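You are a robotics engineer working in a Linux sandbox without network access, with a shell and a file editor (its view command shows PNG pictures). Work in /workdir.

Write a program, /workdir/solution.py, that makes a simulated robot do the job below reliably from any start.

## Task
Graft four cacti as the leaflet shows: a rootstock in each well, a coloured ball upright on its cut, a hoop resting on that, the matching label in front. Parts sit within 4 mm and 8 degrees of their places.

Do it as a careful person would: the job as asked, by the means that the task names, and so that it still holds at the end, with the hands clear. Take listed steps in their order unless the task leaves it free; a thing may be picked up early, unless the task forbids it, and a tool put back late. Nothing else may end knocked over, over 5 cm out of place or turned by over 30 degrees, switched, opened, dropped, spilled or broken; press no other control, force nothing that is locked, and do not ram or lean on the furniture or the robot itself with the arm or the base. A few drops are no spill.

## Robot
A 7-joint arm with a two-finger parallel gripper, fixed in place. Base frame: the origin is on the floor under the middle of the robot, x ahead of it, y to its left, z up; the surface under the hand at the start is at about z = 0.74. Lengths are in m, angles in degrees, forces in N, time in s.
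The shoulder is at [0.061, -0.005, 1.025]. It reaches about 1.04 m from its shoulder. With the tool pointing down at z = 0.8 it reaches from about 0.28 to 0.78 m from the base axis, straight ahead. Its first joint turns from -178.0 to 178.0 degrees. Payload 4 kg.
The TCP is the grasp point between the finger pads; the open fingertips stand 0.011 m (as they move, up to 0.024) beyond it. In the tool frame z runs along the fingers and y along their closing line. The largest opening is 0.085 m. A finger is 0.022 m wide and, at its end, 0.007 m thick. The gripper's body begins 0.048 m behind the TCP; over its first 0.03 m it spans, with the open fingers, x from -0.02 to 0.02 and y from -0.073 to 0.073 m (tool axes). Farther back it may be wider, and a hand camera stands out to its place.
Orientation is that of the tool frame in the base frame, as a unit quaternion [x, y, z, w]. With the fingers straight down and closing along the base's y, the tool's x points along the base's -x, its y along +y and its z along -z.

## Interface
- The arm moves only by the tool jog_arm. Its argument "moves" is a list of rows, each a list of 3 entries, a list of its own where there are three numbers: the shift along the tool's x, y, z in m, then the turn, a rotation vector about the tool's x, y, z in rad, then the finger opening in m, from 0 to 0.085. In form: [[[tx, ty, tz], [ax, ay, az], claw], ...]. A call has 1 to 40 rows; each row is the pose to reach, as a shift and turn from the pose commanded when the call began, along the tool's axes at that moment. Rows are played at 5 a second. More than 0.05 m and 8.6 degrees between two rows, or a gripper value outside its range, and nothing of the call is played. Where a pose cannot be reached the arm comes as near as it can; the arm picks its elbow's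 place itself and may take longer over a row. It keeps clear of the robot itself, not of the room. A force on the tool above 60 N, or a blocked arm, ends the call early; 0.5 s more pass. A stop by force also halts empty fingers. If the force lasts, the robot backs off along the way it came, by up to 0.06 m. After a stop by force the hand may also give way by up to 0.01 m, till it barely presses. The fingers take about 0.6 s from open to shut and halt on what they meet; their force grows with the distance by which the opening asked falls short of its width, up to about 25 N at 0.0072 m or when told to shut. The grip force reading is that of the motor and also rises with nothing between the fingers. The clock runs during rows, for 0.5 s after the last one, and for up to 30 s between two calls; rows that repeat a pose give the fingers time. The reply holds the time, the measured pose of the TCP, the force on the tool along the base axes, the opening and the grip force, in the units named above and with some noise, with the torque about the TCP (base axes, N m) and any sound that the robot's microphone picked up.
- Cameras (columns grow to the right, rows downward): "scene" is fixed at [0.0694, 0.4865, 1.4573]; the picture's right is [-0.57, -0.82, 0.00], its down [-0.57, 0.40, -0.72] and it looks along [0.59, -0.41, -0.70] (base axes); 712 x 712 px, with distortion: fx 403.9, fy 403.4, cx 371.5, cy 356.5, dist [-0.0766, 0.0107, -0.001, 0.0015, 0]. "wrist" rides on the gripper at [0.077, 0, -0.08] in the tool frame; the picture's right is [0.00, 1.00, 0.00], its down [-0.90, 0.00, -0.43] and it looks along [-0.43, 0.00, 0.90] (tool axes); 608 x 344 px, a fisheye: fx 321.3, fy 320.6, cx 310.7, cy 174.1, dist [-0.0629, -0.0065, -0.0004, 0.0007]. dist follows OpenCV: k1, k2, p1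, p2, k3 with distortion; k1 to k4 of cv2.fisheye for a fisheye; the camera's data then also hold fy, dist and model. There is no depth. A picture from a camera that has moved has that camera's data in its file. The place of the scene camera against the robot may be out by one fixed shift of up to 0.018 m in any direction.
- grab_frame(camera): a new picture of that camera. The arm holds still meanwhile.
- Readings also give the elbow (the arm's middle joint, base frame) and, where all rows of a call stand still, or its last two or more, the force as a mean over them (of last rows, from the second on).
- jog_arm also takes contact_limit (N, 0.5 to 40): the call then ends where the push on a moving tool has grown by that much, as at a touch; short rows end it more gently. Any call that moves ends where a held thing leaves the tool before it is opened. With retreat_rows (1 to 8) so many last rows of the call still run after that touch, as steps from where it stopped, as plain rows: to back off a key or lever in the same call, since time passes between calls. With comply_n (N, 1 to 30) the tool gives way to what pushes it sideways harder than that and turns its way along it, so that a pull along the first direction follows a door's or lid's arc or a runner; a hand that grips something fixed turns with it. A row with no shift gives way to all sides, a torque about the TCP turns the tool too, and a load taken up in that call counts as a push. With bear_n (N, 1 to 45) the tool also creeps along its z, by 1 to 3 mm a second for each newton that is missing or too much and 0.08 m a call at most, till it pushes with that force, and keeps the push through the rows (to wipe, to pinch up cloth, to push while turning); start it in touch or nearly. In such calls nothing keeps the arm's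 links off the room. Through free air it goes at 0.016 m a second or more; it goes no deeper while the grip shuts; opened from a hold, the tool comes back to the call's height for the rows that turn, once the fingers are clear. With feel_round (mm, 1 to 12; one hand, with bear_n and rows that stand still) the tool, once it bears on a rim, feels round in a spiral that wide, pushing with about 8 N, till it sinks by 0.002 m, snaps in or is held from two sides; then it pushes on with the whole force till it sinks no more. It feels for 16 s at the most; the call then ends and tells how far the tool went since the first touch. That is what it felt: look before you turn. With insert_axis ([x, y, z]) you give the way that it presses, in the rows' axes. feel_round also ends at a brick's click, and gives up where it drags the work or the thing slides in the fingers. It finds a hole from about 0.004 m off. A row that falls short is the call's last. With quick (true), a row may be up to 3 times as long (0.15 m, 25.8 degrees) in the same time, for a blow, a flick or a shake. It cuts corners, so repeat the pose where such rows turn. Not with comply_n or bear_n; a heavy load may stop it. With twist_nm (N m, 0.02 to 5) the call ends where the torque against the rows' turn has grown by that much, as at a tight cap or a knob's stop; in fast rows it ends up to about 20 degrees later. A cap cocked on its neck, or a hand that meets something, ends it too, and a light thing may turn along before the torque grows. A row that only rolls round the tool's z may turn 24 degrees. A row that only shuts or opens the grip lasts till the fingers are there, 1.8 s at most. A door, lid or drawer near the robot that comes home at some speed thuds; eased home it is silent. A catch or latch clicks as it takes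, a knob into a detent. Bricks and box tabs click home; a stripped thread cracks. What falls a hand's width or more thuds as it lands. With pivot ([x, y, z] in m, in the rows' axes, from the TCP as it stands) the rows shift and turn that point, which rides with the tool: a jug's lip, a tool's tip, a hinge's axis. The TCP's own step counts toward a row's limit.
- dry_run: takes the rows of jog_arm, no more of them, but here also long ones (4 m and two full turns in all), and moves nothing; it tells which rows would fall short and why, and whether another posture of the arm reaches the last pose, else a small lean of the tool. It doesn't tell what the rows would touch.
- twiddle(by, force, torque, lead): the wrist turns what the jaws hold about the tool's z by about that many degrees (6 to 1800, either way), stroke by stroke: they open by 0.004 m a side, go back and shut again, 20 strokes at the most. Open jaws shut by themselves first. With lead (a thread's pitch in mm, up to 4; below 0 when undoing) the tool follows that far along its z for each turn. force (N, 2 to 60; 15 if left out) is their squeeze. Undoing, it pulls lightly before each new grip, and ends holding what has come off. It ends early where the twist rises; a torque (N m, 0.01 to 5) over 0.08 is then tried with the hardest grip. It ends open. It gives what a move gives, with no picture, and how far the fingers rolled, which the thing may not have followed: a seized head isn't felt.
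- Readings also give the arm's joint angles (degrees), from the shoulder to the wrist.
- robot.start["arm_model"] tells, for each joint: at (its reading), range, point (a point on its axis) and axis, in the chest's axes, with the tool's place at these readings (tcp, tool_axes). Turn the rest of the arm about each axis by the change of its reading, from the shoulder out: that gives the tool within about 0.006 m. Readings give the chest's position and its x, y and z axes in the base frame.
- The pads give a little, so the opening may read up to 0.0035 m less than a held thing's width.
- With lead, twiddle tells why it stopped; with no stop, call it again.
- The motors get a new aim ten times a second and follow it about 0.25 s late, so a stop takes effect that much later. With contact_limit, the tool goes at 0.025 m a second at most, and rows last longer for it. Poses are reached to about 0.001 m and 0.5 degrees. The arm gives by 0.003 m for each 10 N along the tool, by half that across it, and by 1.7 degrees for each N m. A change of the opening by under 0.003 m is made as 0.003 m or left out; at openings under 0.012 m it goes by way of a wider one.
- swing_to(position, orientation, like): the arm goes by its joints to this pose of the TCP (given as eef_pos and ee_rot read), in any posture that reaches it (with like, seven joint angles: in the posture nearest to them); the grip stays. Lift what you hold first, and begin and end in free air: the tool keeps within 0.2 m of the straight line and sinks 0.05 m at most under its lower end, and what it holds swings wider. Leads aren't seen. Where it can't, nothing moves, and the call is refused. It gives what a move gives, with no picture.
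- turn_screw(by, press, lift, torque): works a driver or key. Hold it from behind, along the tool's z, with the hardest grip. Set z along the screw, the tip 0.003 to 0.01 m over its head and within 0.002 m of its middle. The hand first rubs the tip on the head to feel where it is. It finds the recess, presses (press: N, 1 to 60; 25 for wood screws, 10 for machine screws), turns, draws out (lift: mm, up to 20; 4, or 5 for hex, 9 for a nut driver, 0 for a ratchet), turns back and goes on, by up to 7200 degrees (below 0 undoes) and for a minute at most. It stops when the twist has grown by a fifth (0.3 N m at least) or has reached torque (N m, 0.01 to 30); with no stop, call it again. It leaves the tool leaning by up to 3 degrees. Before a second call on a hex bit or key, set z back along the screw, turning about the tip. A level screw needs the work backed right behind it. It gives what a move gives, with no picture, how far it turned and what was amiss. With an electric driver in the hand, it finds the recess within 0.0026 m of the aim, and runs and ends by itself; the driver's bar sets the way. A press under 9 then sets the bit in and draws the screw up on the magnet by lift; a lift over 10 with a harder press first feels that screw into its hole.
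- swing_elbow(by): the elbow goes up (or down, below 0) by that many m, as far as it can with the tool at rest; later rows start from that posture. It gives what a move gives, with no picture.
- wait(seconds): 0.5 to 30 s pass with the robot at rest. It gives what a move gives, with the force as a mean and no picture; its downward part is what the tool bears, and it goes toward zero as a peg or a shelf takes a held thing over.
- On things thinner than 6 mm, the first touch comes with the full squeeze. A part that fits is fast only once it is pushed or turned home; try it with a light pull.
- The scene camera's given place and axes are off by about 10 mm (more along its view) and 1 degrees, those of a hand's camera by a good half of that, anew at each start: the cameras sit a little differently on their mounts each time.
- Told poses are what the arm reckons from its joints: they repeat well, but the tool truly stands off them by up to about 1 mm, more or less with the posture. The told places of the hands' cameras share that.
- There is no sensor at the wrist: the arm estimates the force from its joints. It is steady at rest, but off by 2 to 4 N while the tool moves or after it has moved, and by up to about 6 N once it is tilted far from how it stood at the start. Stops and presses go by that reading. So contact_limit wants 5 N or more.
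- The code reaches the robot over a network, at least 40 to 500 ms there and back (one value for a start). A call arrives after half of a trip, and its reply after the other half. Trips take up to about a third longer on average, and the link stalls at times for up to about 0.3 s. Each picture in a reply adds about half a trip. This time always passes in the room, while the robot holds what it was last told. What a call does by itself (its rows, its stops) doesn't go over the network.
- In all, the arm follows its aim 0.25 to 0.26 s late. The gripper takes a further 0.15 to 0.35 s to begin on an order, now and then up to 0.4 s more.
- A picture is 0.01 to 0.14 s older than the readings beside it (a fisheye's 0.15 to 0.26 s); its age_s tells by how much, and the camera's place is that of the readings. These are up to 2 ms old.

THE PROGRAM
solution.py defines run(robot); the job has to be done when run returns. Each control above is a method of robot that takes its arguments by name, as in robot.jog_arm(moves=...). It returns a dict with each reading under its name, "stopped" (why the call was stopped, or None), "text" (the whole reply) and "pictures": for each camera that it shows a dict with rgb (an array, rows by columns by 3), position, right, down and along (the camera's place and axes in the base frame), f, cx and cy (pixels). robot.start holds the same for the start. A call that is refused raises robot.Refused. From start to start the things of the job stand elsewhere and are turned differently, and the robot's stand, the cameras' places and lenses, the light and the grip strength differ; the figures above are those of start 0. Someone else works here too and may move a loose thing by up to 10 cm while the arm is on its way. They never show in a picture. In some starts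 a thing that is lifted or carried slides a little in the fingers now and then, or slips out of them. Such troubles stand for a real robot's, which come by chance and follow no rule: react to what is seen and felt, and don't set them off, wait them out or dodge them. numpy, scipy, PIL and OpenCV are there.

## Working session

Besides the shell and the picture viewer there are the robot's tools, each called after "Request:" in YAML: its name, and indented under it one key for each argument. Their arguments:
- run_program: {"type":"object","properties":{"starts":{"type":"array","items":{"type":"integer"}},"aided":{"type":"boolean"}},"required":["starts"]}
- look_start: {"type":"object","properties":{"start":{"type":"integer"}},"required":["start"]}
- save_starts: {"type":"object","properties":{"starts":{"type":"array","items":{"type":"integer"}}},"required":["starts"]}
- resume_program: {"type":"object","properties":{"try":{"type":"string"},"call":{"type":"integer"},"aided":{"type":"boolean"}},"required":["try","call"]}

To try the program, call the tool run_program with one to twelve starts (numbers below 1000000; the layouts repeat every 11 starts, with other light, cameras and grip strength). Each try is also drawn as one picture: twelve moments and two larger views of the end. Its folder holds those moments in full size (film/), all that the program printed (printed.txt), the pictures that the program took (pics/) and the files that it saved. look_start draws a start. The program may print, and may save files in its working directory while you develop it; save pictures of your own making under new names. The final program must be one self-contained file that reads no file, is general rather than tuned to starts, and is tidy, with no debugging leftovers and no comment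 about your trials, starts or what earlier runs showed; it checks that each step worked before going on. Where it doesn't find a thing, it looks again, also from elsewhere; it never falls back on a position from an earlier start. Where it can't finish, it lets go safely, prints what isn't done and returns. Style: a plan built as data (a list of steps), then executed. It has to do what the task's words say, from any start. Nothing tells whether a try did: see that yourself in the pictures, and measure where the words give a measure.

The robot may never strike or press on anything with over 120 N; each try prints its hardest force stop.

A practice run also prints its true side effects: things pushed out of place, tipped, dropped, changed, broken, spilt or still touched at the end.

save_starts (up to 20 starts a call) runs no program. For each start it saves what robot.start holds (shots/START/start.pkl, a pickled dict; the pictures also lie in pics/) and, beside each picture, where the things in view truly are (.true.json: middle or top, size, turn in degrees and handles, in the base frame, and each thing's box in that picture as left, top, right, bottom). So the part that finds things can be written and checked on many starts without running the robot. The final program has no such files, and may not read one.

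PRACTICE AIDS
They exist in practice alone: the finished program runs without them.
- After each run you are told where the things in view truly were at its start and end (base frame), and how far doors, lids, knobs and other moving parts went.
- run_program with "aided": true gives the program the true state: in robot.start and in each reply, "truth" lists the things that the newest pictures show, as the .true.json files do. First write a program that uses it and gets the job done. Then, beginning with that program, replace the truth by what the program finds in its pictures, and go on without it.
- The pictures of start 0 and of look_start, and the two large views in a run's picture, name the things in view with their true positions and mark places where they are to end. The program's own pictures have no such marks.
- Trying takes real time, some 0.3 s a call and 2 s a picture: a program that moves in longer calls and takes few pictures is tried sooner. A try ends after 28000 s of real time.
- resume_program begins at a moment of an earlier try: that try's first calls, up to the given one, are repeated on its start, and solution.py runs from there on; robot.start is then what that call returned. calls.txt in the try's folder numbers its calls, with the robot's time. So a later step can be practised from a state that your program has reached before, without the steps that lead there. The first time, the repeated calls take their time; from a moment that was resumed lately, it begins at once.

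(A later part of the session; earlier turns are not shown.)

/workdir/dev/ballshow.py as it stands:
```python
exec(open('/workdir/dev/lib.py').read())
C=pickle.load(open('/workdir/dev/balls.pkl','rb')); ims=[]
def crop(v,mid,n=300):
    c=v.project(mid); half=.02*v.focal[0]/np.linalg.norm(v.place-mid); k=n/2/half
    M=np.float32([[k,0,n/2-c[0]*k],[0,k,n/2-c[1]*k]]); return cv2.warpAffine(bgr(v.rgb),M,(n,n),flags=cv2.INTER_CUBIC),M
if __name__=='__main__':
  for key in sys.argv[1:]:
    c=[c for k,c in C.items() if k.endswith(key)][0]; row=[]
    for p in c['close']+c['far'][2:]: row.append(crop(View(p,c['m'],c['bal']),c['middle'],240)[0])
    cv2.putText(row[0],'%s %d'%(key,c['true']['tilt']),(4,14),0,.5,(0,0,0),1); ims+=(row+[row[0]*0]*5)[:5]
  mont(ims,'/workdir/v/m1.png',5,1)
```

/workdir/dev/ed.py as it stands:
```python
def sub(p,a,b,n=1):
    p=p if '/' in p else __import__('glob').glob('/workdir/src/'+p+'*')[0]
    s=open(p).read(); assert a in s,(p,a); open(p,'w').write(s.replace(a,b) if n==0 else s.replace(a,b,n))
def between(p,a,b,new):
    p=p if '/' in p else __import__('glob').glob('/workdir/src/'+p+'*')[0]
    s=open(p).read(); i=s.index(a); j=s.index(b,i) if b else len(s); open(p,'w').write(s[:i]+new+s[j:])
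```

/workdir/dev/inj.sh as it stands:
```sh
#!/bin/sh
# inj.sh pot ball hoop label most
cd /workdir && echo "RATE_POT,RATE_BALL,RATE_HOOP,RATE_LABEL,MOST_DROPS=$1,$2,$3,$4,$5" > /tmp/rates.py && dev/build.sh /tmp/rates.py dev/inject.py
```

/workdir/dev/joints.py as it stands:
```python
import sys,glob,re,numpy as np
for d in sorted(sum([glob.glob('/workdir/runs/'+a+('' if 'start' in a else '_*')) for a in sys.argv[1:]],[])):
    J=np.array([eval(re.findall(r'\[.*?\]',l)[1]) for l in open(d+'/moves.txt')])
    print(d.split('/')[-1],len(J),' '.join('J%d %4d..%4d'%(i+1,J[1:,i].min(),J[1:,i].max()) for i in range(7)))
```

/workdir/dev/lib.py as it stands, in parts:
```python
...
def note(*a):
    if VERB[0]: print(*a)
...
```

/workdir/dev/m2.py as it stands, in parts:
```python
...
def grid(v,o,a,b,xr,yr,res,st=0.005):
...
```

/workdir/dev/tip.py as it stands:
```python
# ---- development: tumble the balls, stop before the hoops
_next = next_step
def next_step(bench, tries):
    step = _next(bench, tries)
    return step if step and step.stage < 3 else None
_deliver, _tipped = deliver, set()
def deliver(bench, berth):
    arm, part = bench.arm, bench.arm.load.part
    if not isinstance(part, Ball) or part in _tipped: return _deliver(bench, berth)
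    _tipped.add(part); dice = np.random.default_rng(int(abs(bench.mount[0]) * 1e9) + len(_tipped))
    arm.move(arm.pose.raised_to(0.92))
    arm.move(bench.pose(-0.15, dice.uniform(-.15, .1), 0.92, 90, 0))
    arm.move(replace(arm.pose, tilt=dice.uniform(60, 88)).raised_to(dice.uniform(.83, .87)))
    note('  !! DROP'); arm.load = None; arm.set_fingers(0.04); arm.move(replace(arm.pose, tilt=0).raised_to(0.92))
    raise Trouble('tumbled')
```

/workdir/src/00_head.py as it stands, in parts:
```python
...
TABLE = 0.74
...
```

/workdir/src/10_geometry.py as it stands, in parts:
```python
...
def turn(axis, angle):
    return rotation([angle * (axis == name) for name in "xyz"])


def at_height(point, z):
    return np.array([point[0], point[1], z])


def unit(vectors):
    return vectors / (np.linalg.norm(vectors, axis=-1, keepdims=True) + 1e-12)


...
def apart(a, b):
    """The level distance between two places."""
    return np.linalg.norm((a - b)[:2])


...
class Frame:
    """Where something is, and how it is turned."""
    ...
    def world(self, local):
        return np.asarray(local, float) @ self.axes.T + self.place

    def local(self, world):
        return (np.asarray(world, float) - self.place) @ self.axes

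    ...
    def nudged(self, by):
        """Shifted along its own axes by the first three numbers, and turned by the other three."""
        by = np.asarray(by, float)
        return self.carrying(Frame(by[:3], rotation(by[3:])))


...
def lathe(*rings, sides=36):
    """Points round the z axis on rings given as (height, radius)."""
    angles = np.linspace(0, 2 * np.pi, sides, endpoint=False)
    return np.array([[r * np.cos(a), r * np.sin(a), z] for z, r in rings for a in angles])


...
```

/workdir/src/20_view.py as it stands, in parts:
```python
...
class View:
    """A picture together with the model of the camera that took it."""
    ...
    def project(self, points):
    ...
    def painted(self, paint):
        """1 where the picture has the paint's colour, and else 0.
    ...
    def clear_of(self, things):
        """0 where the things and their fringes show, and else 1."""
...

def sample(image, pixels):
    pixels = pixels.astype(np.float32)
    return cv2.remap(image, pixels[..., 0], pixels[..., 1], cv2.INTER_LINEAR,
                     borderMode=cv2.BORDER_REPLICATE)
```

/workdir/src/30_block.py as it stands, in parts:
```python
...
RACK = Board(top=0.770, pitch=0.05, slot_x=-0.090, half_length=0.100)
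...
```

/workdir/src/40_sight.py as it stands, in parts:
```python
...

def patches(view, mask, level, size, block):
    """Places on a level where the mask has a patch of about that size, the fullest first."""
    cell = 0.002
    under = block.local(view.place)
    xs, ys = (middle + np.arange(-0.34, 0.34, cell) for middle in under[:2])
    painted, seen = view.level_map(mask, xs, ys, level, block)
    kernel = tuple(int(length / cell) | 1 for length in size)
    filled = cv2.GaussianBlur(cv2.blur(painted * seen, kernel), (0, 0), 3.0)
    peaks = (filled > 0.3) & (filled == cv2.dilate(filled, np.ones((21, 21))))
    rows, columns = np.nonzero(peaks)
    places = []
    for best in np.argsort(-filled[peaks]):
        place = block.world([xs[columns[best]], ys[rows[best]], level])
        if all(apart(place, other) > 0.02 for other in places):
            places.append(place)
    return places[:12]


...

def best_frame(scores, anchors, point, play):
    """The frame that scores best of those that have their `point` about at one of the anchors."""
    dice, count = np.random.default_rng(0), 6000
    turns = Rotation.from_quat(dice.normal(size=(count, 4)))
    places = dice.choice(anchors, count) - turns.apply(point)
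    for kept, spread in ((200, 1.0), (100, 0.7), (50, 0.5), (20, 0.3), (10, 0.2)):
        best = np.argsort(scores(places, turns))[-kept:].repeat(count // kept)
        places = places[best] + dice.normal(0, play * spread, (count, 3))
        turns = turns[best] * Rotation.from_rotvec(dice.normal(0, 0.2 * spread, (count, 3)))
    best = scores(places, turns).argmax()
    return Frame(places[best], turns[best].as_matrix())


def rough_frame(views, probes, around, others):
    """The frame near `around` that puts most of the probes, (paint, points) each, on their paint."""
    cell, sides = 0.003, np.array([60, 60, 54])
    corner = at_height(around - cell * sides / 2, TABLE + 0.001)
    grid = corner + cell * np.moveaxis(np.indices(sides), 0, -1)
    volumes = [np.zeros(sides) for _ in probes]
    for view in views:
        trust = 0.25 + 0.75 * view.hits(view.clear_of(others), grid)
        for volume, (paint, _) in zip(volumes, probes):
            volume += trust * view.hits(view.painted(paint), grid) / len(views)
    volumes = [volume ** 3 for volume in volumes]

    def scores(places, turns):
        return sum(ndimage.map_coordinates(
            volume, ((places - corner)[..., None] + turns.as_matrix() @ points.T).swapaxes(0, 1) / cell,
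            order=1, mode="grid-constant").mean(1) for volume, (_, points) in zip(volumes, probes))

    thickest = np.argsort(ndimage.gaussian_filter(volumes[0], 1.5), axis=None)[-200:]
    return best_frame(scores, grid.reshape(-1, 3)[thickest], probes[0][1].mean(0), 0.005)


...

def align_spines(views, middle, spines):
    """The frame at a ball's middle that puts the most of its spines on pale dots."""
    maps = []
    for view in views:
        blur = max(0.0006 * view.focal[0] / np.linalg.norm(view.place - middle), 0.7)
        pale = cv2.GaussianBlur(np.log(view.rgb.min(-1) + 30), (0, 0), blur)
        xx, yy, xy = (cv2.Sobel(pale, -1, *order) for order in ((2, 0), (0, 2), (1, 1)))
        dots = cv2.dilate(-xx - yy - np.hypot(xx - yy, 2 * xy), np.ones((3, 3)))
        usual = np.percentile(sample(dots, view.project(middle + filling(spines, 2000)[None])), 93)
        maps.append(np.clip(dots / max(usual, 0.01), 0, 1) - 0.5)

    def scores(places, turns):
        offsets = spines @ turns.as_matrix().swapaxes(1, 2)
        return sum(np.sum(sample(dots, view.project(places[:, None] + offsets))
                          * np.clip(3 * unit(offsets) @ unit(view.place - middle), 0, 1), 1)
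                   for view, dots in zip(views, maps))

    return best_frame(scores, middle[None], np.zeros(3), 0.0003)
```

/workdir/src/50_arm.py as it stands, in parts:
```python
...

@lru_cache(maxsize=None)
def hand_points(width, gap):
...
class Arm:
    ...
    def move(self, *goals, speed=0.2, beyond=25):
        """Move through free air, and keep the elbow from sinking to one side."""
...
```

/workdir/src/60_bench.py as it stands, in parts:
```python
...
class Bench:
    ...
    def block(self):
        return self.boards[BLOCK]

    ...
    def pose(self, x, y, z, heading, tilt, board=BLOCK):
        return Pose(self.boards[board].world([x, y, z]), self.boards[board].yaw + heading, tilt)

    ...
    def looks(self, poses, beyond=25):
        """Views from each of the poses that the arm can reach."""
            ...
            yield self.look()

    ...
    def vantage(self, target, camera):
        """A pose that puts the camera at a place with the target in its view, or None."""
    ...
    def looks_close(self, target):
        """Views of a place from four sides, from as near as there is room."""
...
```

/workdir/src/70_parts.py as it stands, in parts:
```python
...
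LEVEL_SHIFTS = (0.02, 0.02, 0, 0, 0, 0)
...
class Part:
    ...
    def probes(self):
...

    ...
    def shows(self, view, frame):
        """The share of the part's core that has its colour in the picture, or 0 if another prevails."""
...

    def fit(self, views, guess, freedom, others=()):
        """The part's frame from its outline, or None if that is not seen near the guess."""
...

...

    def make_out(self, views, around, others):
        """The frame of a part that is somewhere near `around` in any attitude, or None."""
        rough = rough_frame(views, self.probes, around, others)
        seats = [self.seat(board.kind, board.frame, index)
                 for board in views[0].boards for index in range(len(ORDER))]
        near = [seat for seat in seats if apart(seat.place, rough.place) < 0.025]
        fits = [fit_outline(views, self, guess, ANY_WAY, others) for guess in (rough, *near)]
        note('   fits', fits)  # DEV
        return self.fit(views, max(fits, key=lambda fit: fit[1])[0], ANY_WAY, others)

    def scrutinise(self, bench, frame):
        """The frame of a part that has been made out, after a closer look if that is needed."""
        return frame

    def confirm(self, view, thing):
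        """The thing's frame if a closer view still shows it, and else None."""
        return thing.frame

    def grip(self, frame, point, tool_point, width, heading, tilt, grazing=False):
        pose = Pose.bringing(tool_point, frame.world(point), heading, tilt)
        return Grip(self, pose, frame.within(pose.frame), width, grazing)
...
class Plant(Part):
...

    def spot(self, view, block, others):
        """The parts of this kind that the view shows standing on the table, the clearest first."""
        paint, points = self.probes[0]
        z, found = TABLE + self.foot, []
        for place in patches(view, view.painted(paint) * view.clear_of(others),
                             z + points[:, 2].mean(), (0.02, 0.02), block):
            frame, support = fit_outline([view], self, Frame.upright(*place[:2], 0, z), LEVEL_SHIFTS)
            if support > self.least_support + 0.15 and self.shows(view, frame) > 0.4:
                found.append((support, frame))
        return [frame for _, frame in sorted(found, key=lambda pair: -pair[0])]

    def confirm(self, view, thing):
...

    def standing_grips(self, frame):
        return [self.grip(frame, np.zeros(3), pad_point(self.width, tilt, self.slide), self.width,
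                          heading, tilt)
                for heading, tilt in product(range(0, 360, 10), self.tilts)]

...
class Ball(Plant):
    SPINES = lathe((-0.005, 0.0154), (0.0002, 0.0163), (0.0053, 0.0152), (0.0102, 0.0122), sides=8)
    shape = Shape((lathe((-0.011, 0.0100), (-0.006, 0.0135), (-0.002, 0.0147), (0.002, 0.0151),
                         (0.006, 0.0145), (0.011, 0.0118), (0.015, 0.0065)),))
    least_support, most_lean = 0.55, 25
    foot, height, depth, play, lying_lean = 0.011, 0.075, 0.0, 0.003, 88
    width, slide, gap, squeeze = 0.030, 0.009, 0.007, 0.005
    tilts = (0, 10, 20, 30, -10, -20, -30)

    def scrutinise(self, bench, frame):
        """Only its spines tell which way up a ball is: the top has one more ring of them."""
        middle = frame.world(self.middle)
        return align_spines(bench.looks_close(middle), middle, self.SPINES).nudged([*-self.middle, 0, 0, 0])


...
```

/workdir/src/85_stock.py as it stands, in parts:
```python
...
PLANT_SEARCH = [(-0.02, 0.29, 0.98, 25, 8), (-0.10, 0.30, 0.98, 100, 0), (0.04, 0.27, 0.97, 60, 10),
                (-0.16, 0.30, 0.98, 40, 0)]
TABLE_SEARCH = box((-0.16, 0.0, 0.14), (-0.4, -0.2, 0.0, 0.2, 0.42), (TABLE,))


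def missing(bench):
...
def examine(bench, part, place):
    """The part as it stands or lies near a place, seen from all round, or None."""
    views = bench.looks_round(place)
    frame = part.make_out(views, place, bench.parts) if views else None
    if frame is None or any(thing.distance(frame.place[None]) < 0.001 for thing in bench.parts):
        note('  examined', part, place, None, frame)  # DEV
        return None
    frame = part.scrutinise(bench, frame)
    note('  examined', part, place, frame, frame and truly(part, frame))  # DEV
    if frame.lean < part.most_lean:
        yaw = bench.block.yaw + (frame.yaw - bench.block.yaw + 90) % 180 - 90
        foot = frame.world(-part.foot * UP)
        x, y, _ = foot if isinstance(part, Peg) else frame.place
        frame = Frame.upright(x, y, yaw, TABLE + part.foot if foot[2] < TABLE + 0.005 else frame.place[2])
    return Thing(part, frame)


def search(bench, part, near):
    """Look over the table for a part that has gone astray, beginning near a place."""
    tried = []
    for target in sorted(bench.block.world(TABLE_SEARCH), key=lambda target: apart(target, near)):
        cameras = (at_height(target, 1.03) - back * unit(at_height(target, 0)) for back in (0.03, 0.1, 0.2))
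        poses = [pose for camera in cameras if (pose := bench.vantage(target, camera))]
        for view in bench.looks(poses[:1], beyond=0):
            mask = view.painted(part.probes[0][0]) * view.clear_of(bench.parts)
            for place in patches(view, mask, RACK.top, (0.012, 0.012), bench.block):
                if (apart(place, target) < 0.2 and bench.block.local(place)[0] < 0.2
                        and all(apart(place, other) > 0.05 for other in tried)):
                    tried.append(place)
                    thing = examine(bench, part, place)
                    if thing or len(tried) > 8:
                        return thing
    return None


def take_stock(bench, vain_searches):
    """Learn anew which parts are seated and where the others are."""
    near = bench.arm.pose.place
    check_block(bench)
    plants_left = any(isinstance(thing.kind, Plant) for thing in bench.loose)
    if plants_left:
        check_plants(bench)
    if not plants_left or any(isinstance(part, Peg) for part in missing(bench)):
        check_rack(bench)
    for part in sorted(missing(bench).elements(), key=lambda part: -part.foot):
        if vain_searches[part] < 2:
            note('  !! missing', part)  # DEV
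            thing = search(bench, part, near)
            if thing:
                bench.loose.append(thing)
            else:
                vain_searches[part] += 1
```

View /workdir/v/m1.png

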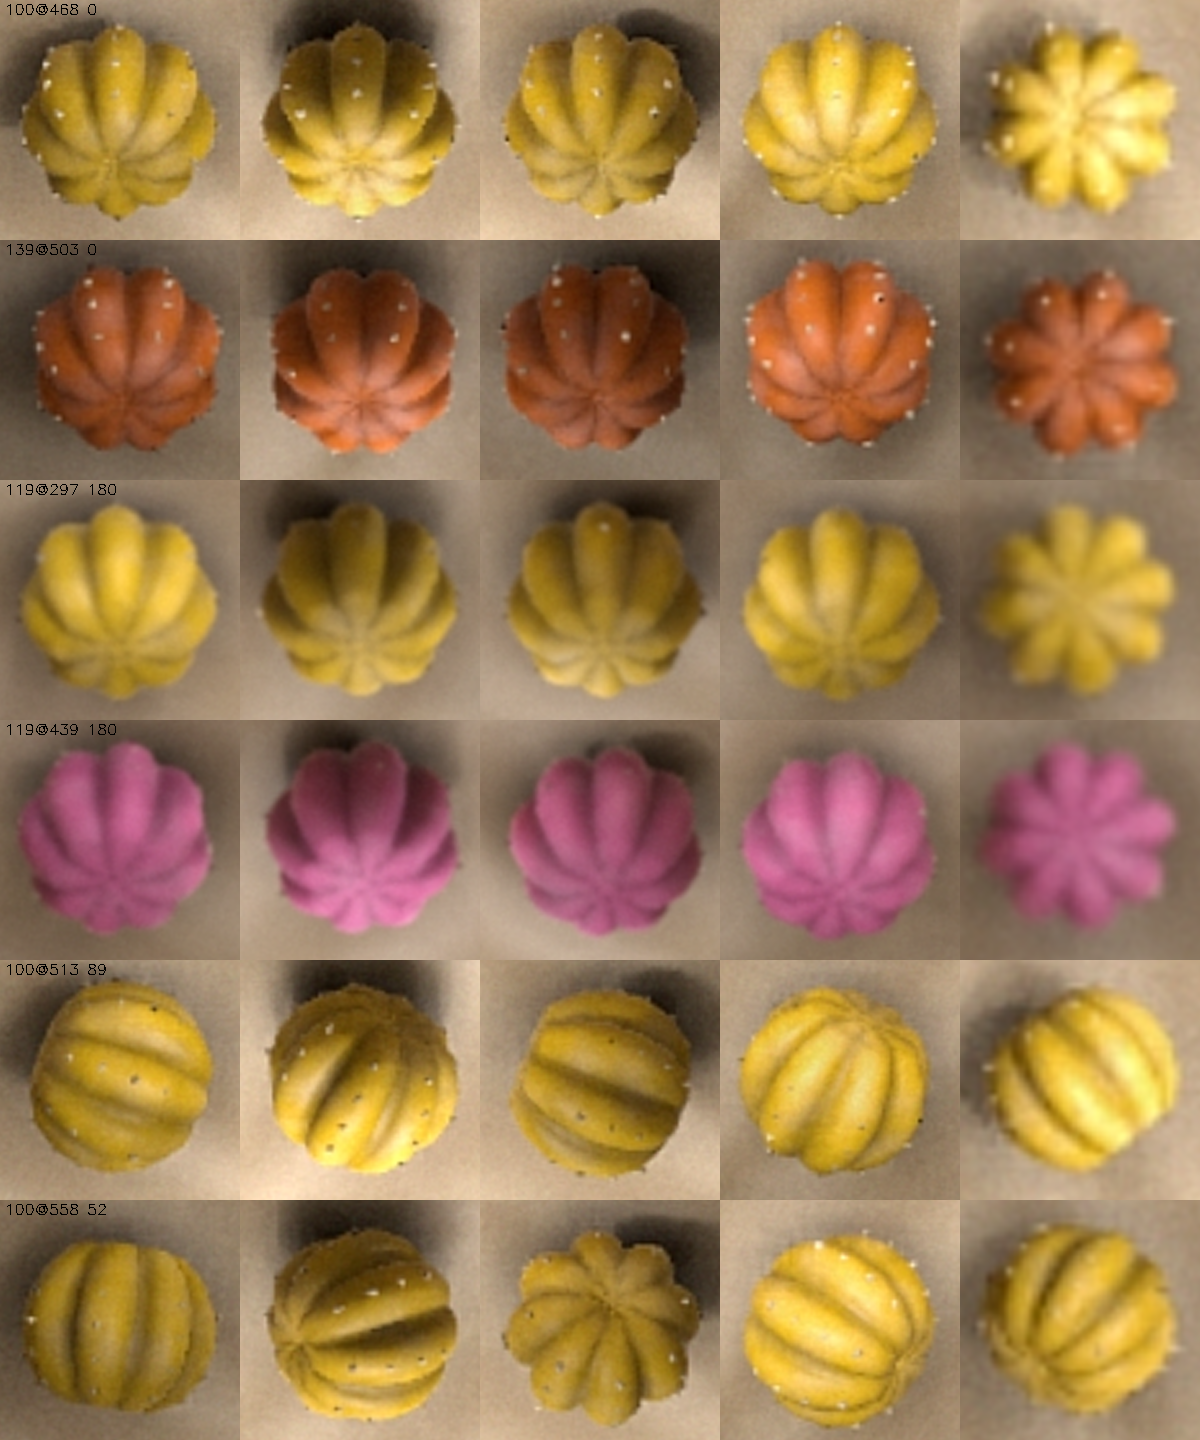

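```bash
cd /workdir && export OMP_NUM_THREADS=1; cat > dev/balltest.py <<'E'
exec(open('/workdir/dev/ballshow.py').read().split('if __name__')[0])
import time
def surface_scores(views, maps, points, values, middle):
    def scores(places, turns):
        offsets = points @ turns.as_matrix().swapaxes(1, 2)
        return sum((sample(image, view.project(places[:, None] + offsets))
                    * np.clip(2.5 * unit(offsets) @ unit(view.place - middle) - 0.75, 0, 1)) @ values
                   for view, image in zip(views, maps))
    return scores
LAT=np.radians(np.arange(-60,61,20))
CREST=lathe(*zip(.0145*np.sin(LAT),.0151*np.cos(LAT)),sides=8); GROOVE=CREST@turn('z',22.5)*[.84,.84,1]
RINGS=lathe((-.0102,.0122),(-0.0052, 0.0153), (0.0, 0.0163), (0.0052, 0.0153), (0.0102, 0.0122), sides=8)
def job(key):
    cv2.setNumThreads(1); c=C[key]; V=[View(p,c['m'],c['bal']) for p in c['close']]; mid=c['middle']; t0=time.time()
    if not V: return key+' none'
    R=[];D=[]
    for v in V:
        mm=.001*v.focal[0]/np.linalg.norm(v.place-mid); light=np.log(v.rgb.mean(-1)+10)
        R.append(np.clip(cv2.GaussianBlur(light,(0,0),.6*mm)-cv2.GaussianBlur(light,(0,0),2*mm),-.1,.1))
        pale=cv2.GaussianBlur(np.float32((v.rgb.min(-1)+10)/(v.rgb.max(-1)+10)),(0,0),max(.55*mm,.7))
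        xx, yy, xy = (cv2.Sobel(pale, -1, *order) for order in ((2, 0), (0, 2), (1, 1)))
        D.append(np.maximum(cv2.dilate(-xx - yy - np.hypot(xx - yy, 2 * xy), np.ones((3, 3))),0))
    f=best_frame(surface_scores(V,R,np.concatenate([CREST,GROOVE]),np.repeat([1,-1],len(CREST)),mid),mid[None],np.zeros(3),.0002)
    dice=np.random.default_rng(0); n=4000
    places=f.place+dice.normal(0,.0005,(n,3)); turns=Rotation.from_matrix(f.axes)*Rotation.from_rotvec(dice.normal(0,.04,(n,3)))
    sel=np.repeat(np.eye(5),8,0); S=surface_scores(V,D,RINGS,sel,mid)(places,turns); W=surface_scores(V,[d*0+1 for d in D],RINGS,sel,mid)(places,turns)
    B=surface_scores(V,D,lathe((-.0078,.014),(-.0026,.016),(.0026,.016),(.0078,.014),(.0123,.009),(-.0123,.009),sides=8),np.ones(48),mid); 
    i=S.sum(1).argmax(); g=Frame(places[i],turns[i].as_matrix())
    bg=B(places[i:i+1],turns[i:i+1])[0]/surface_scores(V,[d*0+1 for d in D],lathe((-.0078,.014),(-.0026,.016),(.0026,.016),(.0078,.014),(.0123,.009),(-.0123,.009),sides=8),np.ones(48),mid)(places[i:i+1],turns[i:i+1])[0]
    fl=abs(f.lean-c['true']['tilt'])>abs(180-f.lean-c['true']['tilt']); o=-1 if fl else 1
    return '%-18s %-6s %d true %3d ribs %3.0f spines %3.0f err %s rings %s w %s bg %.0f %.1fs'%(key[4:],c['colour'],len(V),c['true']['tilt'],abs(180*fl-f.lean),abs(180*fl-g.lean),((g.place-c['true']['centre'])*1e3).round().astype(int),(S[i]/(W[i]+.01)*100).round().astype(int)[::o],W[i].round().astype(int)[::o],bg*100,time.time()-t0)
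import multiprocessing as mp
with mp.Pool(2) as pool: print(*pool.map(job,[k for k in C if k.startswith(tuple(sys.argv[1:]) or '')]),sep='\n')
E
python3 dev/balltest.py
```

```text
start100@468       yellow 4 true   0 ribs   2 spines   1 err [1 1 1] rings [ 0  0 13 23 24] w [ 0  0  4 11 17] bg 1 1.8s
start100@513       yellow 4 true  89 ribs  90 spines  89 err [1 0 1] rings [23 16  6  5  0] w [ 7  9 10  9  8] bg 1 1.6s
start100@558       yellow 4 true  52 ribs  48 spines  53 err [ 0  0 -1] rings [ 0  6  9  9 18] w [ 2  6  8 11 14] bg 1 1.8s
start100@607       yellow 4 true 110 ribs 107 spines 109 err [ 1  0 -1] rings [ 1  3  5 11 13] w [11 10  9  7  5] bg 1 1.7s
start100@653       yellow 4 true  52 ribs  48 spines  51 err [ 0  2 -1] rings [ 0 25 23 20 17] w [ 2  5  7 10 15] bg 1 1.8s
start100@698       yellow 4 true  89 ribs  90 spines  86 err [ 0 -1  0] rings [ 0  6  6 12 18] w [ 7  9 10 10  8] bg 1 1.8s
start100@764       yellow 4 true   0 ribs   3 spines   1 err [0 0 1] rings [ 0  0 15 23 25] w [ 0  0  4 11 17] bg 1 1.7s
start100@814       orange 4 true   0 ribs   1 spines   2 err [-1  0  1] rings [ 0  0 26 28 27] w [ 0  0  4 11 17] bg 1 1.7s
start100@905       pink   4 true 129 ribs 130 spines 128 err [-1 -1  0] rings [1 5 5 9 7] w [14 10  7  5  2] bg 1 1.8s
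start100@951       pink   4 true  89 ribs  87 spines  88 err [0 0 0] rings [16 14 13 11  1] w [ 7  9 10 10  8] bg 0 1.8s
start100@997       pink   4 true   0 ribs   3 spines   2 err [0 0 1] rings [ 0  0 10 15 18] w [ 0  0  4 11 17] bg 1 1.7s
start119@153       red    4 true  70 ribs  72 spines  70 err [0 0 0] rings [ 0 15 14 17 17] w [ 5  6  9 10 11] bg 0 1.8s
start119@198       red    4 true   0 ribs   2 spines   2 err [0 0 0] rings [ 0  0 16 19 19] w [ 0  0  5 11 17] bg 1 1.8s
start119@297       yellow 4 true 180 ribs 178 spines 175 err [1 1 1] rings [1 3 2 0 0] w [17 11  4  0  0] bg 0 1.7s
start119@342       yellow 4 true  89 ribs  86 spines  88 err [0 0 0] rings [17 11 11  7  0] w [ 7  9 10 10  8] bg 0 1.6s
start119@388       yellow 4 true   0 ribs   1 spines   1 err [0 0 1] rings [ 0  0 11 14 17] w [ 0  0  5 11 17] bg 0 1.6s
start119@439       pink   4 true 180 ribs 176 spines 177 err [0 3 1] rings [1 1 1 0 0] w [17 11  4  0  0] bg 0 1.7s
start139@159       red    4 true   0 ribs   1 spines   1 err [-1  0  0] rings [ 0  0 19 31 32] w [ 0  0  4 11 17] bg 1 1.6s
start139@228       yellow 4 true  70 ribs  73 spines  71 err [-1  0  0] rings [ 0 10 10 17 22] w [ 5  7 10 11 11] bg 1 1.7s
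start139@274       yellow 4 true   0 ribs   5 spines   2 err [-1  0  1] rings [ 0  0 14 23 26] w [ 0  0  4 11 17] bg 1 1.7s
start139@343       pink   4 true  52 ribs  48 spines  52 err [0 0 0] rings [ 0 18 11 17 14] w [ 2  5  7 11 14] bg 1 1.8s
start139@389       pink   4 true   0 ribs   3 spines   2 err [-1  0  1] rings [ 0  0 11 19 20] w [ 0  0  4 11 17] bg 1 1.7s
start139@457       orange 4 true 102 ribs 107 spines 106 err [0 0 0] rings [ 2 10 12 18 28] w [10 10  9  7  5] bg 1 1.8s
start139@503       orange 4 true   0 ribs   1 spines   2 err [-1  1  0] rings [ 0  0 22 26 27] w [ 0  0  4 11 17] bg 1 1.7s
start139@549       orange 4 true  89 ribs  88 spines  90 err [1 0 1] rings [26 18 15  9  1] w [ 7 10 10  9  7] bg 1 1.7s
start139@595       orange 4 true   0 ribs   1 spines   1 err [0 1 0] rings [ 0  0 12 24 28] w [ 0  0  4 11 17] bg 1 1.7s
```

```bash
cd /workdir && export OMP_NUM_THREADS=1; cat > /tmp/e.py <<'E'
exec(open('/workdir/dev/ed.py').read())
between('40','def best_frame(','def rough_frame','''def best_frame(scores, places, turns, play, sway):
    """The frame that scores best within about `play` and `sway` of the given places and turns."""
    dice, count = np.random.default_rng(0), len(ALL_TURNS)
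    for kept, spread in ((200, 1.0), (100, 0.7), (50, 0.5), (20, 0.3), (10, 0.2)):
        best = np.resize(np.argsort(scores(places, turns))[-kept:], count)
        shifts, sways = dice.normal(0, spread, (2, count, 3))
        places = places[best] + play * shifts
        turns = turns[best] * Rotation.from_rotvec(sway * sways, degrees=True)
    best = scores(places, turns).argmax()
    return Frame(places[best], turns[best].as_matrix())


''')
sub('40','''    return best_frame(scores, grid.reshape(-1, 3)[thickest], probes[0][1].mean(0), 0.005)
''','''    anchors = np.resize(grid.reshape(-1, 3)[thickest], (len(ALL_TURNS), 3))
    return best_frame(scores, anchors - ALL_TURNS.apply(probes[0][1].mean(0)), ALL_TURNS, 0.005, 12)
''')
sub('40','''

def patches(''','''ALL_TURNS = Rotation.from_quat(np.random.default_rng(1).normal(size=(6000, 4)))


def patches(''')
between('40','def align_spines',None,'''def align_ball(views, middle, crests, spines):
    """The frame at a ball's middle that puts its ribs on light stripes and its spines on pale dots."""
    stripes, dots = [], []
    for view in views:
        mm = 0.001 * view.focal[0] / np.linalg.norm(view.place - middle)
        light = np.log(view.rgb.mean(-1) + 10)
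        stripes.append(np.clip(blurred(light, 0.6 * mm) - blurred(light, 2 * mm), -0.1, 0.1))
        pale = blurred((view.rgb.min(-1) + 10) / (view.rgb.max(-1) + 10), max(0.55 * mm, 0.7))
        xx, yy, xy = (cv2.Sobel(pale, -1, *order) for order in ((2, 0), (0, 2), (1, 1)))
        dots.append(cv2.dilate(-xx - yy - np.hypot(xx - yy, 2 * xy), np.ones((3, 3))).clip(0) - 0.045)

    def total(images, points, places, turns):
        offsets = points @ turns.as_matrix().swapaxes(1, 2)
        return sum(np.sum(sample(image, view.project(places[:, None] + offsets))
                          * np.clip(2.5 * unit(offsets) @ unit(view.place - middle) - 0.75, 0, 1), 1)
                   for view, image in zip(views, images))

    grooves = crests @ turn("z", 22.5) * [0.84, 0.84, 1]
    ribs = best_frame(lambda *frames: total(stripes, crests, *frames) - total(stripes, grooves, *frames),
                      np.tile(middle, (len(ALL_TURNS), 1)), ALL_TURNS, 0.0002, 12)
    return best_frame(partial(total, dots, spines), np.tile(ribs.place, (2, 1)),
                      Rotation.from_matrix([ribs.axes, ribs.axes @ turn("x", 180)]), 0.0005, 2.5)
''')
sub('00','lru_cache','lru_cache, partial')
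sub('20','def sample(','''def blurred(image, pixels):
    return cv2.GaussianBlur(image, (0, 0), pixels)


def sample(''')
import re
for f in ('20_view','30_block','40_sight'):
    p='/workdir/src/%s.py'%f; s=open(p).read()
    s=re.sub(r'cv2\.GaussianBlur\((.*), \(0, 0\), (\d\.\d)\)',r'blurred(\1, \2)',s); open(p,'w').write(s)
sub('70','''    SPINES = lathe((-0.005, 0.0154), (0.0002, 0.0163), (0.0053, 0.0152), (0.0102, 0.0122), sides=8)
''','''    CRESTS = lathe(*(0.015 * turn("z", angle)[:2, 0] for angle in range(30, 151, 20)), sides=8)
    SPINES = lathe((-0.0052, 0.0153), (0.0, 0.0163), (0.0052, 0.0153), (0.0102, 0.0122), sides=8)
''')
sub('70','''        return align_spines(bench.looks_close(middle), middle, self.SPINES).nudged([*-self.middle, 0, 0, 0])
''','''        aligned = align_ball(bench.looks_close(middle) or views, middle, self.CRESTS, self.SPINES)
        return aligned.nudged([*-self.middle, 0, 0, 0])
''')
sub('70','def scrutinise(self, bench, frame)','def scrutinise(self, bench, views, frame)',0)
sub('85','part.scrutinise(bench, frame)','part.scrutinise(bench, views, frame)')
E
python3 /tmp/e.py; cat > dev/balltest.py <<'E'
exec(open('/workdir/dev/ballshow.py').read().split('if __name__')[0])
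def job(key):
    cv2.setNumThreads(1); c=C[key]; out=[]
    for ps in (c['close'],c['close'][:2],c['close'][:1],c['far']):
        if ps: f=align_ball([View(p,c['m'],c['bal']) for p in ps],c['middle'],Ball.CRESTS,Ball.SPINES); out.append(round(f.lean-c['true']['tilt']))
    return '%s %s %d/%d:%s'%(key[9:],c['colour'][0],len(c['close']),c['true']['tilt'],out)
import multiprocessing as mp
with mp.Pool(2) as pool: print(*pool.map(job,[k for k in C if k.startswith(tuple(sys.argv[1:]) or '')]),sep=' | ')
E
python3 dev/balltest.py; grep -n "blurred\|GaussianBlur" src/*.py | cut -c1-150
```

```text
100@468 y 4/0:[2, 2, 7, 10] | 100@513 y 4/89:[0, -1, 0, -8] | 100@558 y 4/52:[1, -3, -1, 0] | 100@607 y 4/110:[2, 0, -2, -40] | 100@653 y 4/52:[0, 1, 2, 6] | 100@698 y 4/89:[-1, -3, -1, -3] | 100@764 y 4/0:[1, 3, 6, 6] | 100@814 o 4/0:[2, 3, 6, 5] | 100@905 p 4/129:[2, 1, 0, -2] | 100@951 p 4/89:[1, 1, 0, -1] | 100@997 p 4/0:[1, 3, 5, 8] | 119@153 r 4/70:[0, 1, 3, -2] | 119@198 r 4/0:[1, 2, 7, 6] | 119@297 y 4/180:[-2, -7, -13, -8] | 119@342 y 4/89:[1, 4, 1, 7] | 119@388 y 4/0:[1, 3, 6, 6] | 119@439 p 4/180:[-3, -20, -23, -6] | 139@159 r 4/0:[1, 2, 8, 2] | 139@228 y 4/70:[1, -2, -2, -4] | 139@274 y 4/0:[2, 3, 8, 8] | 139@343 p 4/52:[1, 0, 0, 2] | 139@389 p 4/0:[1, 4, 7, 5] | 139@457 o 4/102:[5, 0, 6, -1] | 139@503 o 4/0:[1, 1, 8, 6] | 139@549 o 4/89:[1, -1, -1, -3] | 139@595 o 4/0:[2, 4, 7, 7]
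src/20_view.py:55:        smooth = blurred(self.rgb, 0.7)
src/20_view.py:92:def blurred(image, pixels):
src/20_view.py:93:    return cv2.GaussianBlur(image, (0, 0), pixels)
src/30_block.py:36:    light = blurred(np.log(rgb[..., 0] + rgb[..., 1] + 10), 1.0)
src/30_block.py:48:        score = blurred(row.min(0) + row.mean(0), 1.0)
src/30_block.py:65:    pattern = blurred(around.astype(np.float32), 2.0)
src/40_sight.py:34:    filled = blurred(cv2.blur(painted * seen, kernel), 3.0)
src/40_sight.py:65:    fall = -np.gradient(cv2.GaussianBlur(sample(strength, lines), (13, 1), 1.6), axis=1)
src/40_sight.py:145:    lights = [blurred(np.log(view.rgb + 20), 0.7) for view in views]
src/40_sight.py:169:        stripes.append(np.clip(blurred(light, 0.6 * mm) - blurred(light, 2 * mm), -0.1, 0.1))
src/40_sight.py:170:        pale = blurred((view.rgb.min(-1) + 10) / (view.rgb.max(-1) + 10), max(0.55 * mm, 0.7))
```

```bash
cd /workdir && export OMP_NUM_THREADS=1; cat > /tmp/e.py <<'E'
exec(open('/workdir/dev/ed.py').read())
between('85','def search(','def take_stock','''def traces(bench, part, near):
    """Places where a part may be, from looks over the table that begin near a place."""
    targets = [at_height(near, TABLE), *bench.block.world(TABLE_SEARCH)]
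    for target in sorted(targets, key=lambda target: apart(target, near)):
        cameras = (at_height(target, 1.03) - back * unit(at_height(target, 0))
                   for back in (0.03, 0.1, -0.04, 0.2))
        poses = [pose for camera in cameras if (pose := bench.vantage(target, camera))]
        for view in bench.looks(poses[:1], beyond=0):
            yield from (frame.place for frame in part.spot(view, bench.block, bench.parts))
            mask = view.painted(part.probes[0][0]) * view.clear_of(bench.parts)
            yield from (place for place in patches(view, mask, RACK.top, (0.012, 0.012), bench.block)
                        if apart(place, target) < 0.2 and bench.block.local(place)[0] < LEAFLET)


def search(bench, part, near):
    """A part that has gone astray, or None."""
    tried = []
    for place in traces(bench, part, near):
        if all(apart(place, other) > 0.05 for other in tried):
            tried.append(place)
            thing = examine(bench, part, place)
            if thing or len(tried) > 8:
                return thing
    return None


''')
sub('85','''                (-0.16, 0.30, 0.98, 40, 0)]''','''                (-0.16, 0.30, 0.98, 40, 0), (-0.14, 0.12, 0.96, 90, 0)]''')
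sub('85','''(TABLE,))
''','''(TABLE,))
LEAFLET = 0.2  # patches of colour farther back than this are taken for the leaflet's pictures
''')
sub('70','''    def make_out(self, views, around, others):
        """The frame''','''    def spot(self, view, block, others):
        """The frames of such parts that the view shows standing on the table, the clearest first."""
        return []

    def make_out(self, views, around, others):
        """The frame''')
sub('70','''        """The parts of this kind that the view shows standing on the table, the clearest first."""
''','')
between('70','''    def confirm(self, view, thing):
        frame = self.fit''','    def standing_grips','''    def confirm(self, view, thing):
        frame = (thing.stands and self.fit([view], thing.frame, LEVEL_SHIFTS)) or thing.frame
        note('   shows', self.shows(view, frame))  # DEV
        return frame if self.shows(view, frame) > 0.45 and apart(frame.place, thing.frame.place) < 0.008 else None

''')
sub('dev/tip.py',"arm.move(bench.pose(-0.15,","arm.move(bench.pose(-0.15,")
sub('dev/tip.py',"0.92, 90, 0))","0.92, 120, 0))")
sub('dev/tip.py',"uniform(60, 88)","uniform(55, 70)")
E
python3 /tmp/e.py; cat dev/inject.py; dev/inj.sh .25 .3 .3 .3 5
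```

```text
# ---- development: make held parts fall
import os as _os
_RATES = dict(Rootstock=RATE_POT, Ball=RATE_BALL, Hoop=RATE_HOOP, Label=RATE_LABEL)
_carry, _play = Bench.carry, Arm.play
_drop = dict(left=None, count=0)
def _carry_dropping(self, goal, corners):
    dice = _drop.setdefault('dice', np.random.default_rng(int(abs(self.mount[0]) * 1e9)))
    if _drop['count'] < MOST_DROPS and dice.random() < _RATES[type(self.arm.load.part).__name__]:
        _drop.update(left=int(dice.random() < 0.7), at=dice.random())
    _carry(self, goal, corners)
def _play_dropping(self, goals, speed, beyond=25, **options):
    if _drop['left'] is None: return _play(self, goals, speed, beyond, **options)
    if _drop['left'] > 0:
        _drop['left'] -= 1; return _play(self, goals, speed, beyond, **options)
    _drop['left'] = None; _drop['count'] += 1
    frames, last = self.path(self.pose, goals, speed, beyond)
    k = int(_drop['at'] * len(frames)); frames = (frames + frames[-1:] * 4)[:k + 3]
    note('  !! DROP', self.load.part, k, frames[-1])
    opens = [self.opening] * k + [self.load.width + 0.006] * 6 + [self.opening] * 4
    frames += frames[-1:] * 7
    for first in range(0, len(frames), 40):
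        batch = frames[first:first + 40]
        rows = [[row.place.tolist(), Rotation.from_matrix(row.axes).as_rotvec().tolist(), o] for row, o in zip((frame.within(self.aim) for frame in batch), opens[first:])]
        self.reading = self.robot.jog_arm(moves=rows); self.aim = batch[-1]
        if self.reading['stopped']: break
    self.adopt_measured(); self.load = None
    raise Trouble("it slipped out of the fingers")
Bench.carry, Arm.play = _carry_dropping, _play_dropping
```

Request:
run_program:
  starts: [100,119,9,102]
  aided: true

```text
start 100: the program ran to its end; ended at 1495 s after 589 calls; force stops 0; side effects: none; picture: runs/019_start100/film.png
truly, at the start (base frame, m): potted rootstock middle [0.683, -0.02, 0.785], turned 15.0 degrees; red cactus ball middle [0.474, 0.1, 0.753], turned -82.0 degrees; grafting hoop middle [0.577, -0.455, 0.812], turned -1.0 degrees; red plant label middle [0.486, -0.501, 0.782], turned -91.0 degrees; potted rootstock middle [0.582, 0.05, 0.785], turned -82.0 degrees; yellow cactus ball middle [0.414, -0.012, 0.753], turned -102.0 degrees; grafting hoop middle [0.576, -0.504, 0.812], turned -1.0 degrees; yellow plant label middle [0.484, -0.601, 0.782], turned -91.0 degrees; potted rootstock middle [0.772, 0.04, 0.785], turned -104.0 degrees; pink cactus ball middle [0.56, 0.2, 0.753], turned 105.0 degrees; grafting hoop middle [0.575, -0.554, 0.812], turned -1.0 degrees; pink plant label middle [0.487, -0.451, 0.782], turned -91.0 degrees; potted rootstock middle [0.69, 0.11, 0.785], turned -77.0 degrees; orange cactus ball middle [0.587, 0.127, 0.753], turned -53.0 degrees; grafting hoop middle [0.574, -0.604, 0.812], turned -1.0 degrees; orange plant label middle [0.485, -0.551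, 0.782], turned -91.0 degrees
truly, at the end (base frame, m): potted rootstock middle [0.575, -0.312, 0.795], turned -10.0 degrees; red cactus ball middle [0.581, -0.073, 0.853], turned -98.0 degrees; grafting hoop middle [0.581, -0.073, 0.818], turned -1.0 degrees; red plant label middle [0.514, -0.071, 0.788], turned -91.0 degrees; potted rootstock middle [0.579, -0.152, 0.795], turned 90.0 degrees; grafting hoop middle [0.579, -0.153, 0.818], turned -1.0 degrees; yellow plant label middle [0.514, -0.152, 0.788], turned -91.0 degrees; potted rootstock middle [0.569, -0.248, 0.803], turned -140.0 degrees; pink cactus ball middle [0.56, 0.2, 0.753], turned 105.0 degrees; grafting hoop middle [0.575, -0.313, 0.818], turned -1.0 degrees; pink plant label middle [0.487, -0.451, 0.782], turned -91.0 degrees; potted rootstock middle [0.581, -0.071, 0.795], turned -92.0 degrees; orange cactus ball middle [0.576, -0.313, 0.853], turned 149.0 degrees; grafting hoop middle [0.574, -0.604, 0.812], turned -1.0 degrees; orange plant label middle [0.51, -0.311, 0.788], turned -91.0 degrees
Trouble with the rootstock at well 4: it slipped out of the fingers.
Trouble with the rootstock at well 3: it slipped out of the fingers.
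Trouble with the rootstock at well 3: it slipped out of the fingers.
Trouble with the rootstock at well 3: it slipped out of the fingers.
Trouble with the rootstock at well 1: it is no longer there.
Trouble with the rootstock at well 3: it slipped out of the fingers.
Trouble with the rootstock at well 3: it can't be reached.
Trouble with the rootstock at well 3: it can't be reached.
Trouble with the rootstock at well 3: it can't be reached.
Trouble with the rootstock at well 3: it can't be reached.
Not done: the rootstock at well 3, the pink ball at well 3, the hoop at well 3, the pink label at well 3.

start 119: the program ran to its end; ended at 1699 s after 666 calls; force stops 0; side effects: none; picture: runs/019_start119/film.png
truly, at the start (base frame, m): potted rootstock middle [0.765, 0.01, 0.785], turned -131.0 degrees; red cactus ball middle [0.626, 0.108, 0.753], turned -100.0 degrees; grafting hoop middle [0.542, -0.381, 0.812], turned -10.0 degrees; red plant label middle [0.445, -0.412, 0.782], turned -100.0 degrees; potted rootstock middle [0.646, 0.195, 0.785], turned -80.0 degrees; yellow cactus ball middle [0.549, 0.118, 0.753], turned 4.0 degrees; grafting hoop middle [0.533, -0.43, 0.812], turned -10.0 degrees; yellow plant label middle [0.427, -0.51, 0.782], turned -100.0 degrees; potted rootstock middle [0.725, 0.107, 0.785], turned 52.0 degrees; pink cactus ball middle [0.695, 0.331, 0.753], turned -103.0 degrees; grafting hoop middle [0.524, -0.479, 0.812], turned -10.0 degrees; pink plant label middle [0.454, -0.363, 0.782], turned -100.0 degrees; potted rootstock middle [0.854, 0.117, 0.785], turned 62.0 degrees; orange cactus ball middle [0.448, 0.108, 0.753], turned -133.0 degrees; grafting hoop middle [0.515, -0.528, 0.812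], turned -10.0 degrees; orange plant label middle [0.436, -0.461, 0.782], turned -100.0 degrees
truly, at the end (base frame, m): potted rootstock middle [0.563, -0.24, 0.795], turned -156.0 degrees; red cactus ball middle [0.606, -0.005, 0.853], turned -125.0 degrees; grafting hoop middle [0.606, -0.004, 0.818], turned -10.0 degrees; red plant label middle [0.541, 0.007, 0.788], turned -100.0 degrees; potted rootstock middle [0.592, -0.082, 0.795], turned -105.0 degrees; yellow cactus ball middle [0.592, -0.083, 0.853], turned -85.0 degrees; grafting hoop middle [0.592, -0.083, 0.818], turned -10.0 degrees; yellow plant label middle [0.527, -0.071, 0.788], turned -100.0 degrees; potted rootstock middle [0.577, -0.161, 0.795], turned 29.0 degrees; pink cactus ball middle [0.578, -0.162, 0.853], turned -158.0 degrees; grafting hoop middle [0.577, -0.161, 0.818], turned -10.0 degrees; pink plant label middle [0.513, -0.149, 0.788], turned -100.0 degrees; potted rootstock middle [0.607, -0.003, 0.795], turned -94.0 degrees; orange cactus ball middle [0.563, -0.24, 0.853], turned -175.0 degrees; grafting hoop middle [0.563, -0.24, 0.818], turned -10.0 degrees; orange plant label middle [0.498, -0.229, 0.788], turned -100.0 degrees
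Trouble with the rootstock at well 3: it slipped out of the fingers.
Trouble with the rootstock at well 1: it is no longer there.
Trouble with the yellow ball at well 2: it slipped out of the fingers.
Trouble with the yellow ball at well 2: it slipped out of the fingers.
Trouble with the yellow ball at well 2: it slipped out of the fingers.
Trouble with the orange ball at well 4: it slipped out of the fingers.
All four cacti are grafted.

start 9: the program ran to its end; ended at 1945 s after 932 calls; force stops 0; side effects: none; picture: runs/019_start9/film.png
truly, at the start (base frame, m): potted rootstock middle [0.765, 0.01, 0.785], turned -131.0 degrees; red cactus ball middle [0.626, 0.108, 0.753], turned -100.0 degrees; grafting hoop middle [0.542, -0.381, 0.812], turned -10.0 degrees; red plant label middle [0.445, -0.412, 0.782], turned -100.0 degrees; potted rootstock middle [0.646, 0.195, 0.785], turned -80.0 degrees; yellow cactus ball middle [0.549, 0.118, 0.753], turned 4.0 degrees; grafting hoop middle [0.533, -0.43, 0.812], turned -10.0 degrees; yellow plant label middle [0.427, -0.51, 0.782], turned -100.0 degrees; potted rootstock middle [0.725, 0.107, 0.785], turned 52.0 degrees; pink cactus ball middle [0.695, 0.331, 0.753], turned -103.0 degrees; grafting hoop middle [0.524, -0.479, 0.812], turned -10.0 degrees; pink plant label middle [0.454, -0.363, 0.782], turned -100.0 degrees; potted rootstock middle [0.854, 0.117, 0.785], turned 62.0 degrees; orange cactus ball middle [0.448, 0.108, 0.753], turned -133.0 degrees; grafting hoop middle [0.515, -0.528, 0.812], turned -10.0 degrees; orange plant label middle [0.436, -0.461, 0.782], turned -100.0 degrees
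truly, at the end (base frame, m): potted rootstock middle [0.564, -0.239, 0.795], turned -171.0 degrees; red cactus ball middle [0.606, -0.004, 0.853], turned -125.0 degrees; grafting hoop middle [0.606, -0.004, 0.818], turned -11.0 degrees; red plant label middle [0.541, 0.008, 0.788], turned -100.0 degrees; potted rootstock middle [0.575, -0.161, 0.795], turned -124.0 degrees; yellow cactus ball middle [0.591, -0.082, 0.853], turned -6.0 degrees; grafting hoop middle [0.592, -0.084, 0.818], turned -10.0 degrees; yellow plant label middle [0.527, -0.071, 0.788], turned -100.0 degrees; potted rootstock middle [0.592, -0.082, 0.795], turned 21.0 degrees; pink cactus ball middle [0.577, -0.162, 0.853], turned -153.0 degrees; grafting hoop middle [0.577, -0.161, 0.818], turned -11.0 degrees; pink plant label middle [0.512, -0.149, 0.788], turned -101.0 degrees; potted rootstock middle [0.606, -0.004, 0.795], turned -63.0 degrees; orange cactus ball middle [0.562, -0.24, 0.853], turned -173.0 degrees; grafting hoop middle [0.364, -0.287, 0.783], turned -124.0 degrees; orange plant label middle [0.436, -0.461, 0.782], turned -100.0 degrees
Trouble with the rootstock at well 3: it is no longer there.
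Trouble with the rootstock at well 1: it slipped out of the fingers.
Trouble with the rootstock at well 1: it slipped out of the fingers.
Trouble with the rootstock at well 1: it slipped out of the fingers.
Trouble with the rootstock at well 1: it slipped out of the fingers.
Trouble with the hoop at well 4: it slipped out of the fingers.
Trouble with the hoop at well 4: it does not find its holes.
While putting a part away: it slipped out of the fingers.
Trouble with the hoop at well 4: it is not found standing.
Trouble with the hoop at well 4: it is not found standing.
Trouble with the hoop at well 4: it is not found standing.
Trouble with the hoop at well 4: it is not found standing.
Trouble with the hoop at well 4: it is not found standing.
Not done: the hoop at well 4, the orange label at well 4.

start 102: the program ran to its end; ended at 2259 s after 1008 calls; force stops 0; side effects: none; picture: runs/019_start102/film.png
truly, at the start (base frame, m): potted rootstock middle [0.659, 0.135, 0.785], turned 145.0 degrees; red cactus ball middle [0.509, 0.131, 0.753], turned -168.0 degrees; grafting hoop middle [0.539, -0.38, 0.812], turned -10.0 degrees; red plant label middle [0.441, -0.412, 0.782], turned -100.0 degrees; potted rootstock middle [0.656, 0.247, 0.785], turned -100.0 degrees; yellow cactus ball middle [0.585, 0.113, 0.753], turned -108.0 degrees; grafting hoop middle [0.53, -0.429, 0.812], turned -10.0 degrees; yellow plant label middle [0.424, -0.51, 0.782], turned -100.0 degrees; potted rootstock middle [0.788, 0.091, 0.785], turned -134.0 degrees; pink cactus ball middle [0.594, 0.328, 0.753], turned 55.0 degrees; grafting hoop middle [0.521, -0.479, 0.812], turned -10.0 degrees; pink plant label middle [0.45, -0.362, 0.782], turned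 -100.0 degrees; potted rootstock middle [0.85, 0.169, 0.785], turned -97.0 degrees; orange cactus ball middle [0.443, 0.119, 0.753], turned -70.0 degrees; grafting hoop middle [0.512, -0.528, 0.812], turned -10.0 degrees; orange plant label middle [0.433, -0.461, 0.782], turned -100.0 degrees
truly, at the end (base frame, m): potted rootstock middle [0.559, -0.24, 0.795], turned 94.0 degrees; red cactus ball middle [0.602, -0.004, 0.853], turned -176.0 degrees; grafting hoop middle [0.601, -0.004, 0.818], turned -10.0 degrees; red plant label middle [0.537, 0.008, 0.788], turned -100.0 degrees; potted rootstock middle [0.588, -0.081, 0.795], turned -125.0 degrees; yellow cactus ball middle [0.588, -0.082, 0.853], turned -134.0 degrees; grafting hoop middle [0.587, -0.083, 0.818], turned -10.0 degrees; yellow plant label middle [0.523, -0.071, 0.788], turned -100.0 degrees; potted rootstock middle [0.574, -0.162, 0.795], turned -133.0 degrees; pink cactus ball middle [0.573, -0.161, 0.853], turned 15.0 degrees; grafting hoop middle [0.573, -0.161, 0.818], turned -10.0 degrees; pink plant label middle [0.508, -0.149, 0.788], turned -100.0 degrees; potted rootstock middle [0.602, -0.003, 0.795], turned -148.0 degrees; orange cactus ball middle [0.559, -0.24, 0.853], turned -40.0 degrees; grafting hoop middle [0.559, -0.24, 0.818], turned -10.0 degrees; orange plant label middle [0.494, -0.227, 0.788], turned -100.0 degrees
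Trouble with the rootstock at well 4: it slipped out of the fingers.
Trouble with the rootstock at well 3: it slipped out of the fingers.
Trouble with the rootstock at well 1: it is no longer there.
Trouble with the orange ball at well 4: it slipped out of the fingers.
Trouble with the orange ball at well 4: it slipped out of the fingers.
Trouble with the orange ball at well 4: it slipped out of the fingers.
Trouble with the orange ball at well 4: it slipped out of the fingers.
Trouble with the pink label at well 3: it slipped out of the fingers.
Trouble with the pink label at well 3: the fingers did not close on it.
Trouble with the orange label at well 4: it slipped out of the fingers.
All four cacti are grafted.
```

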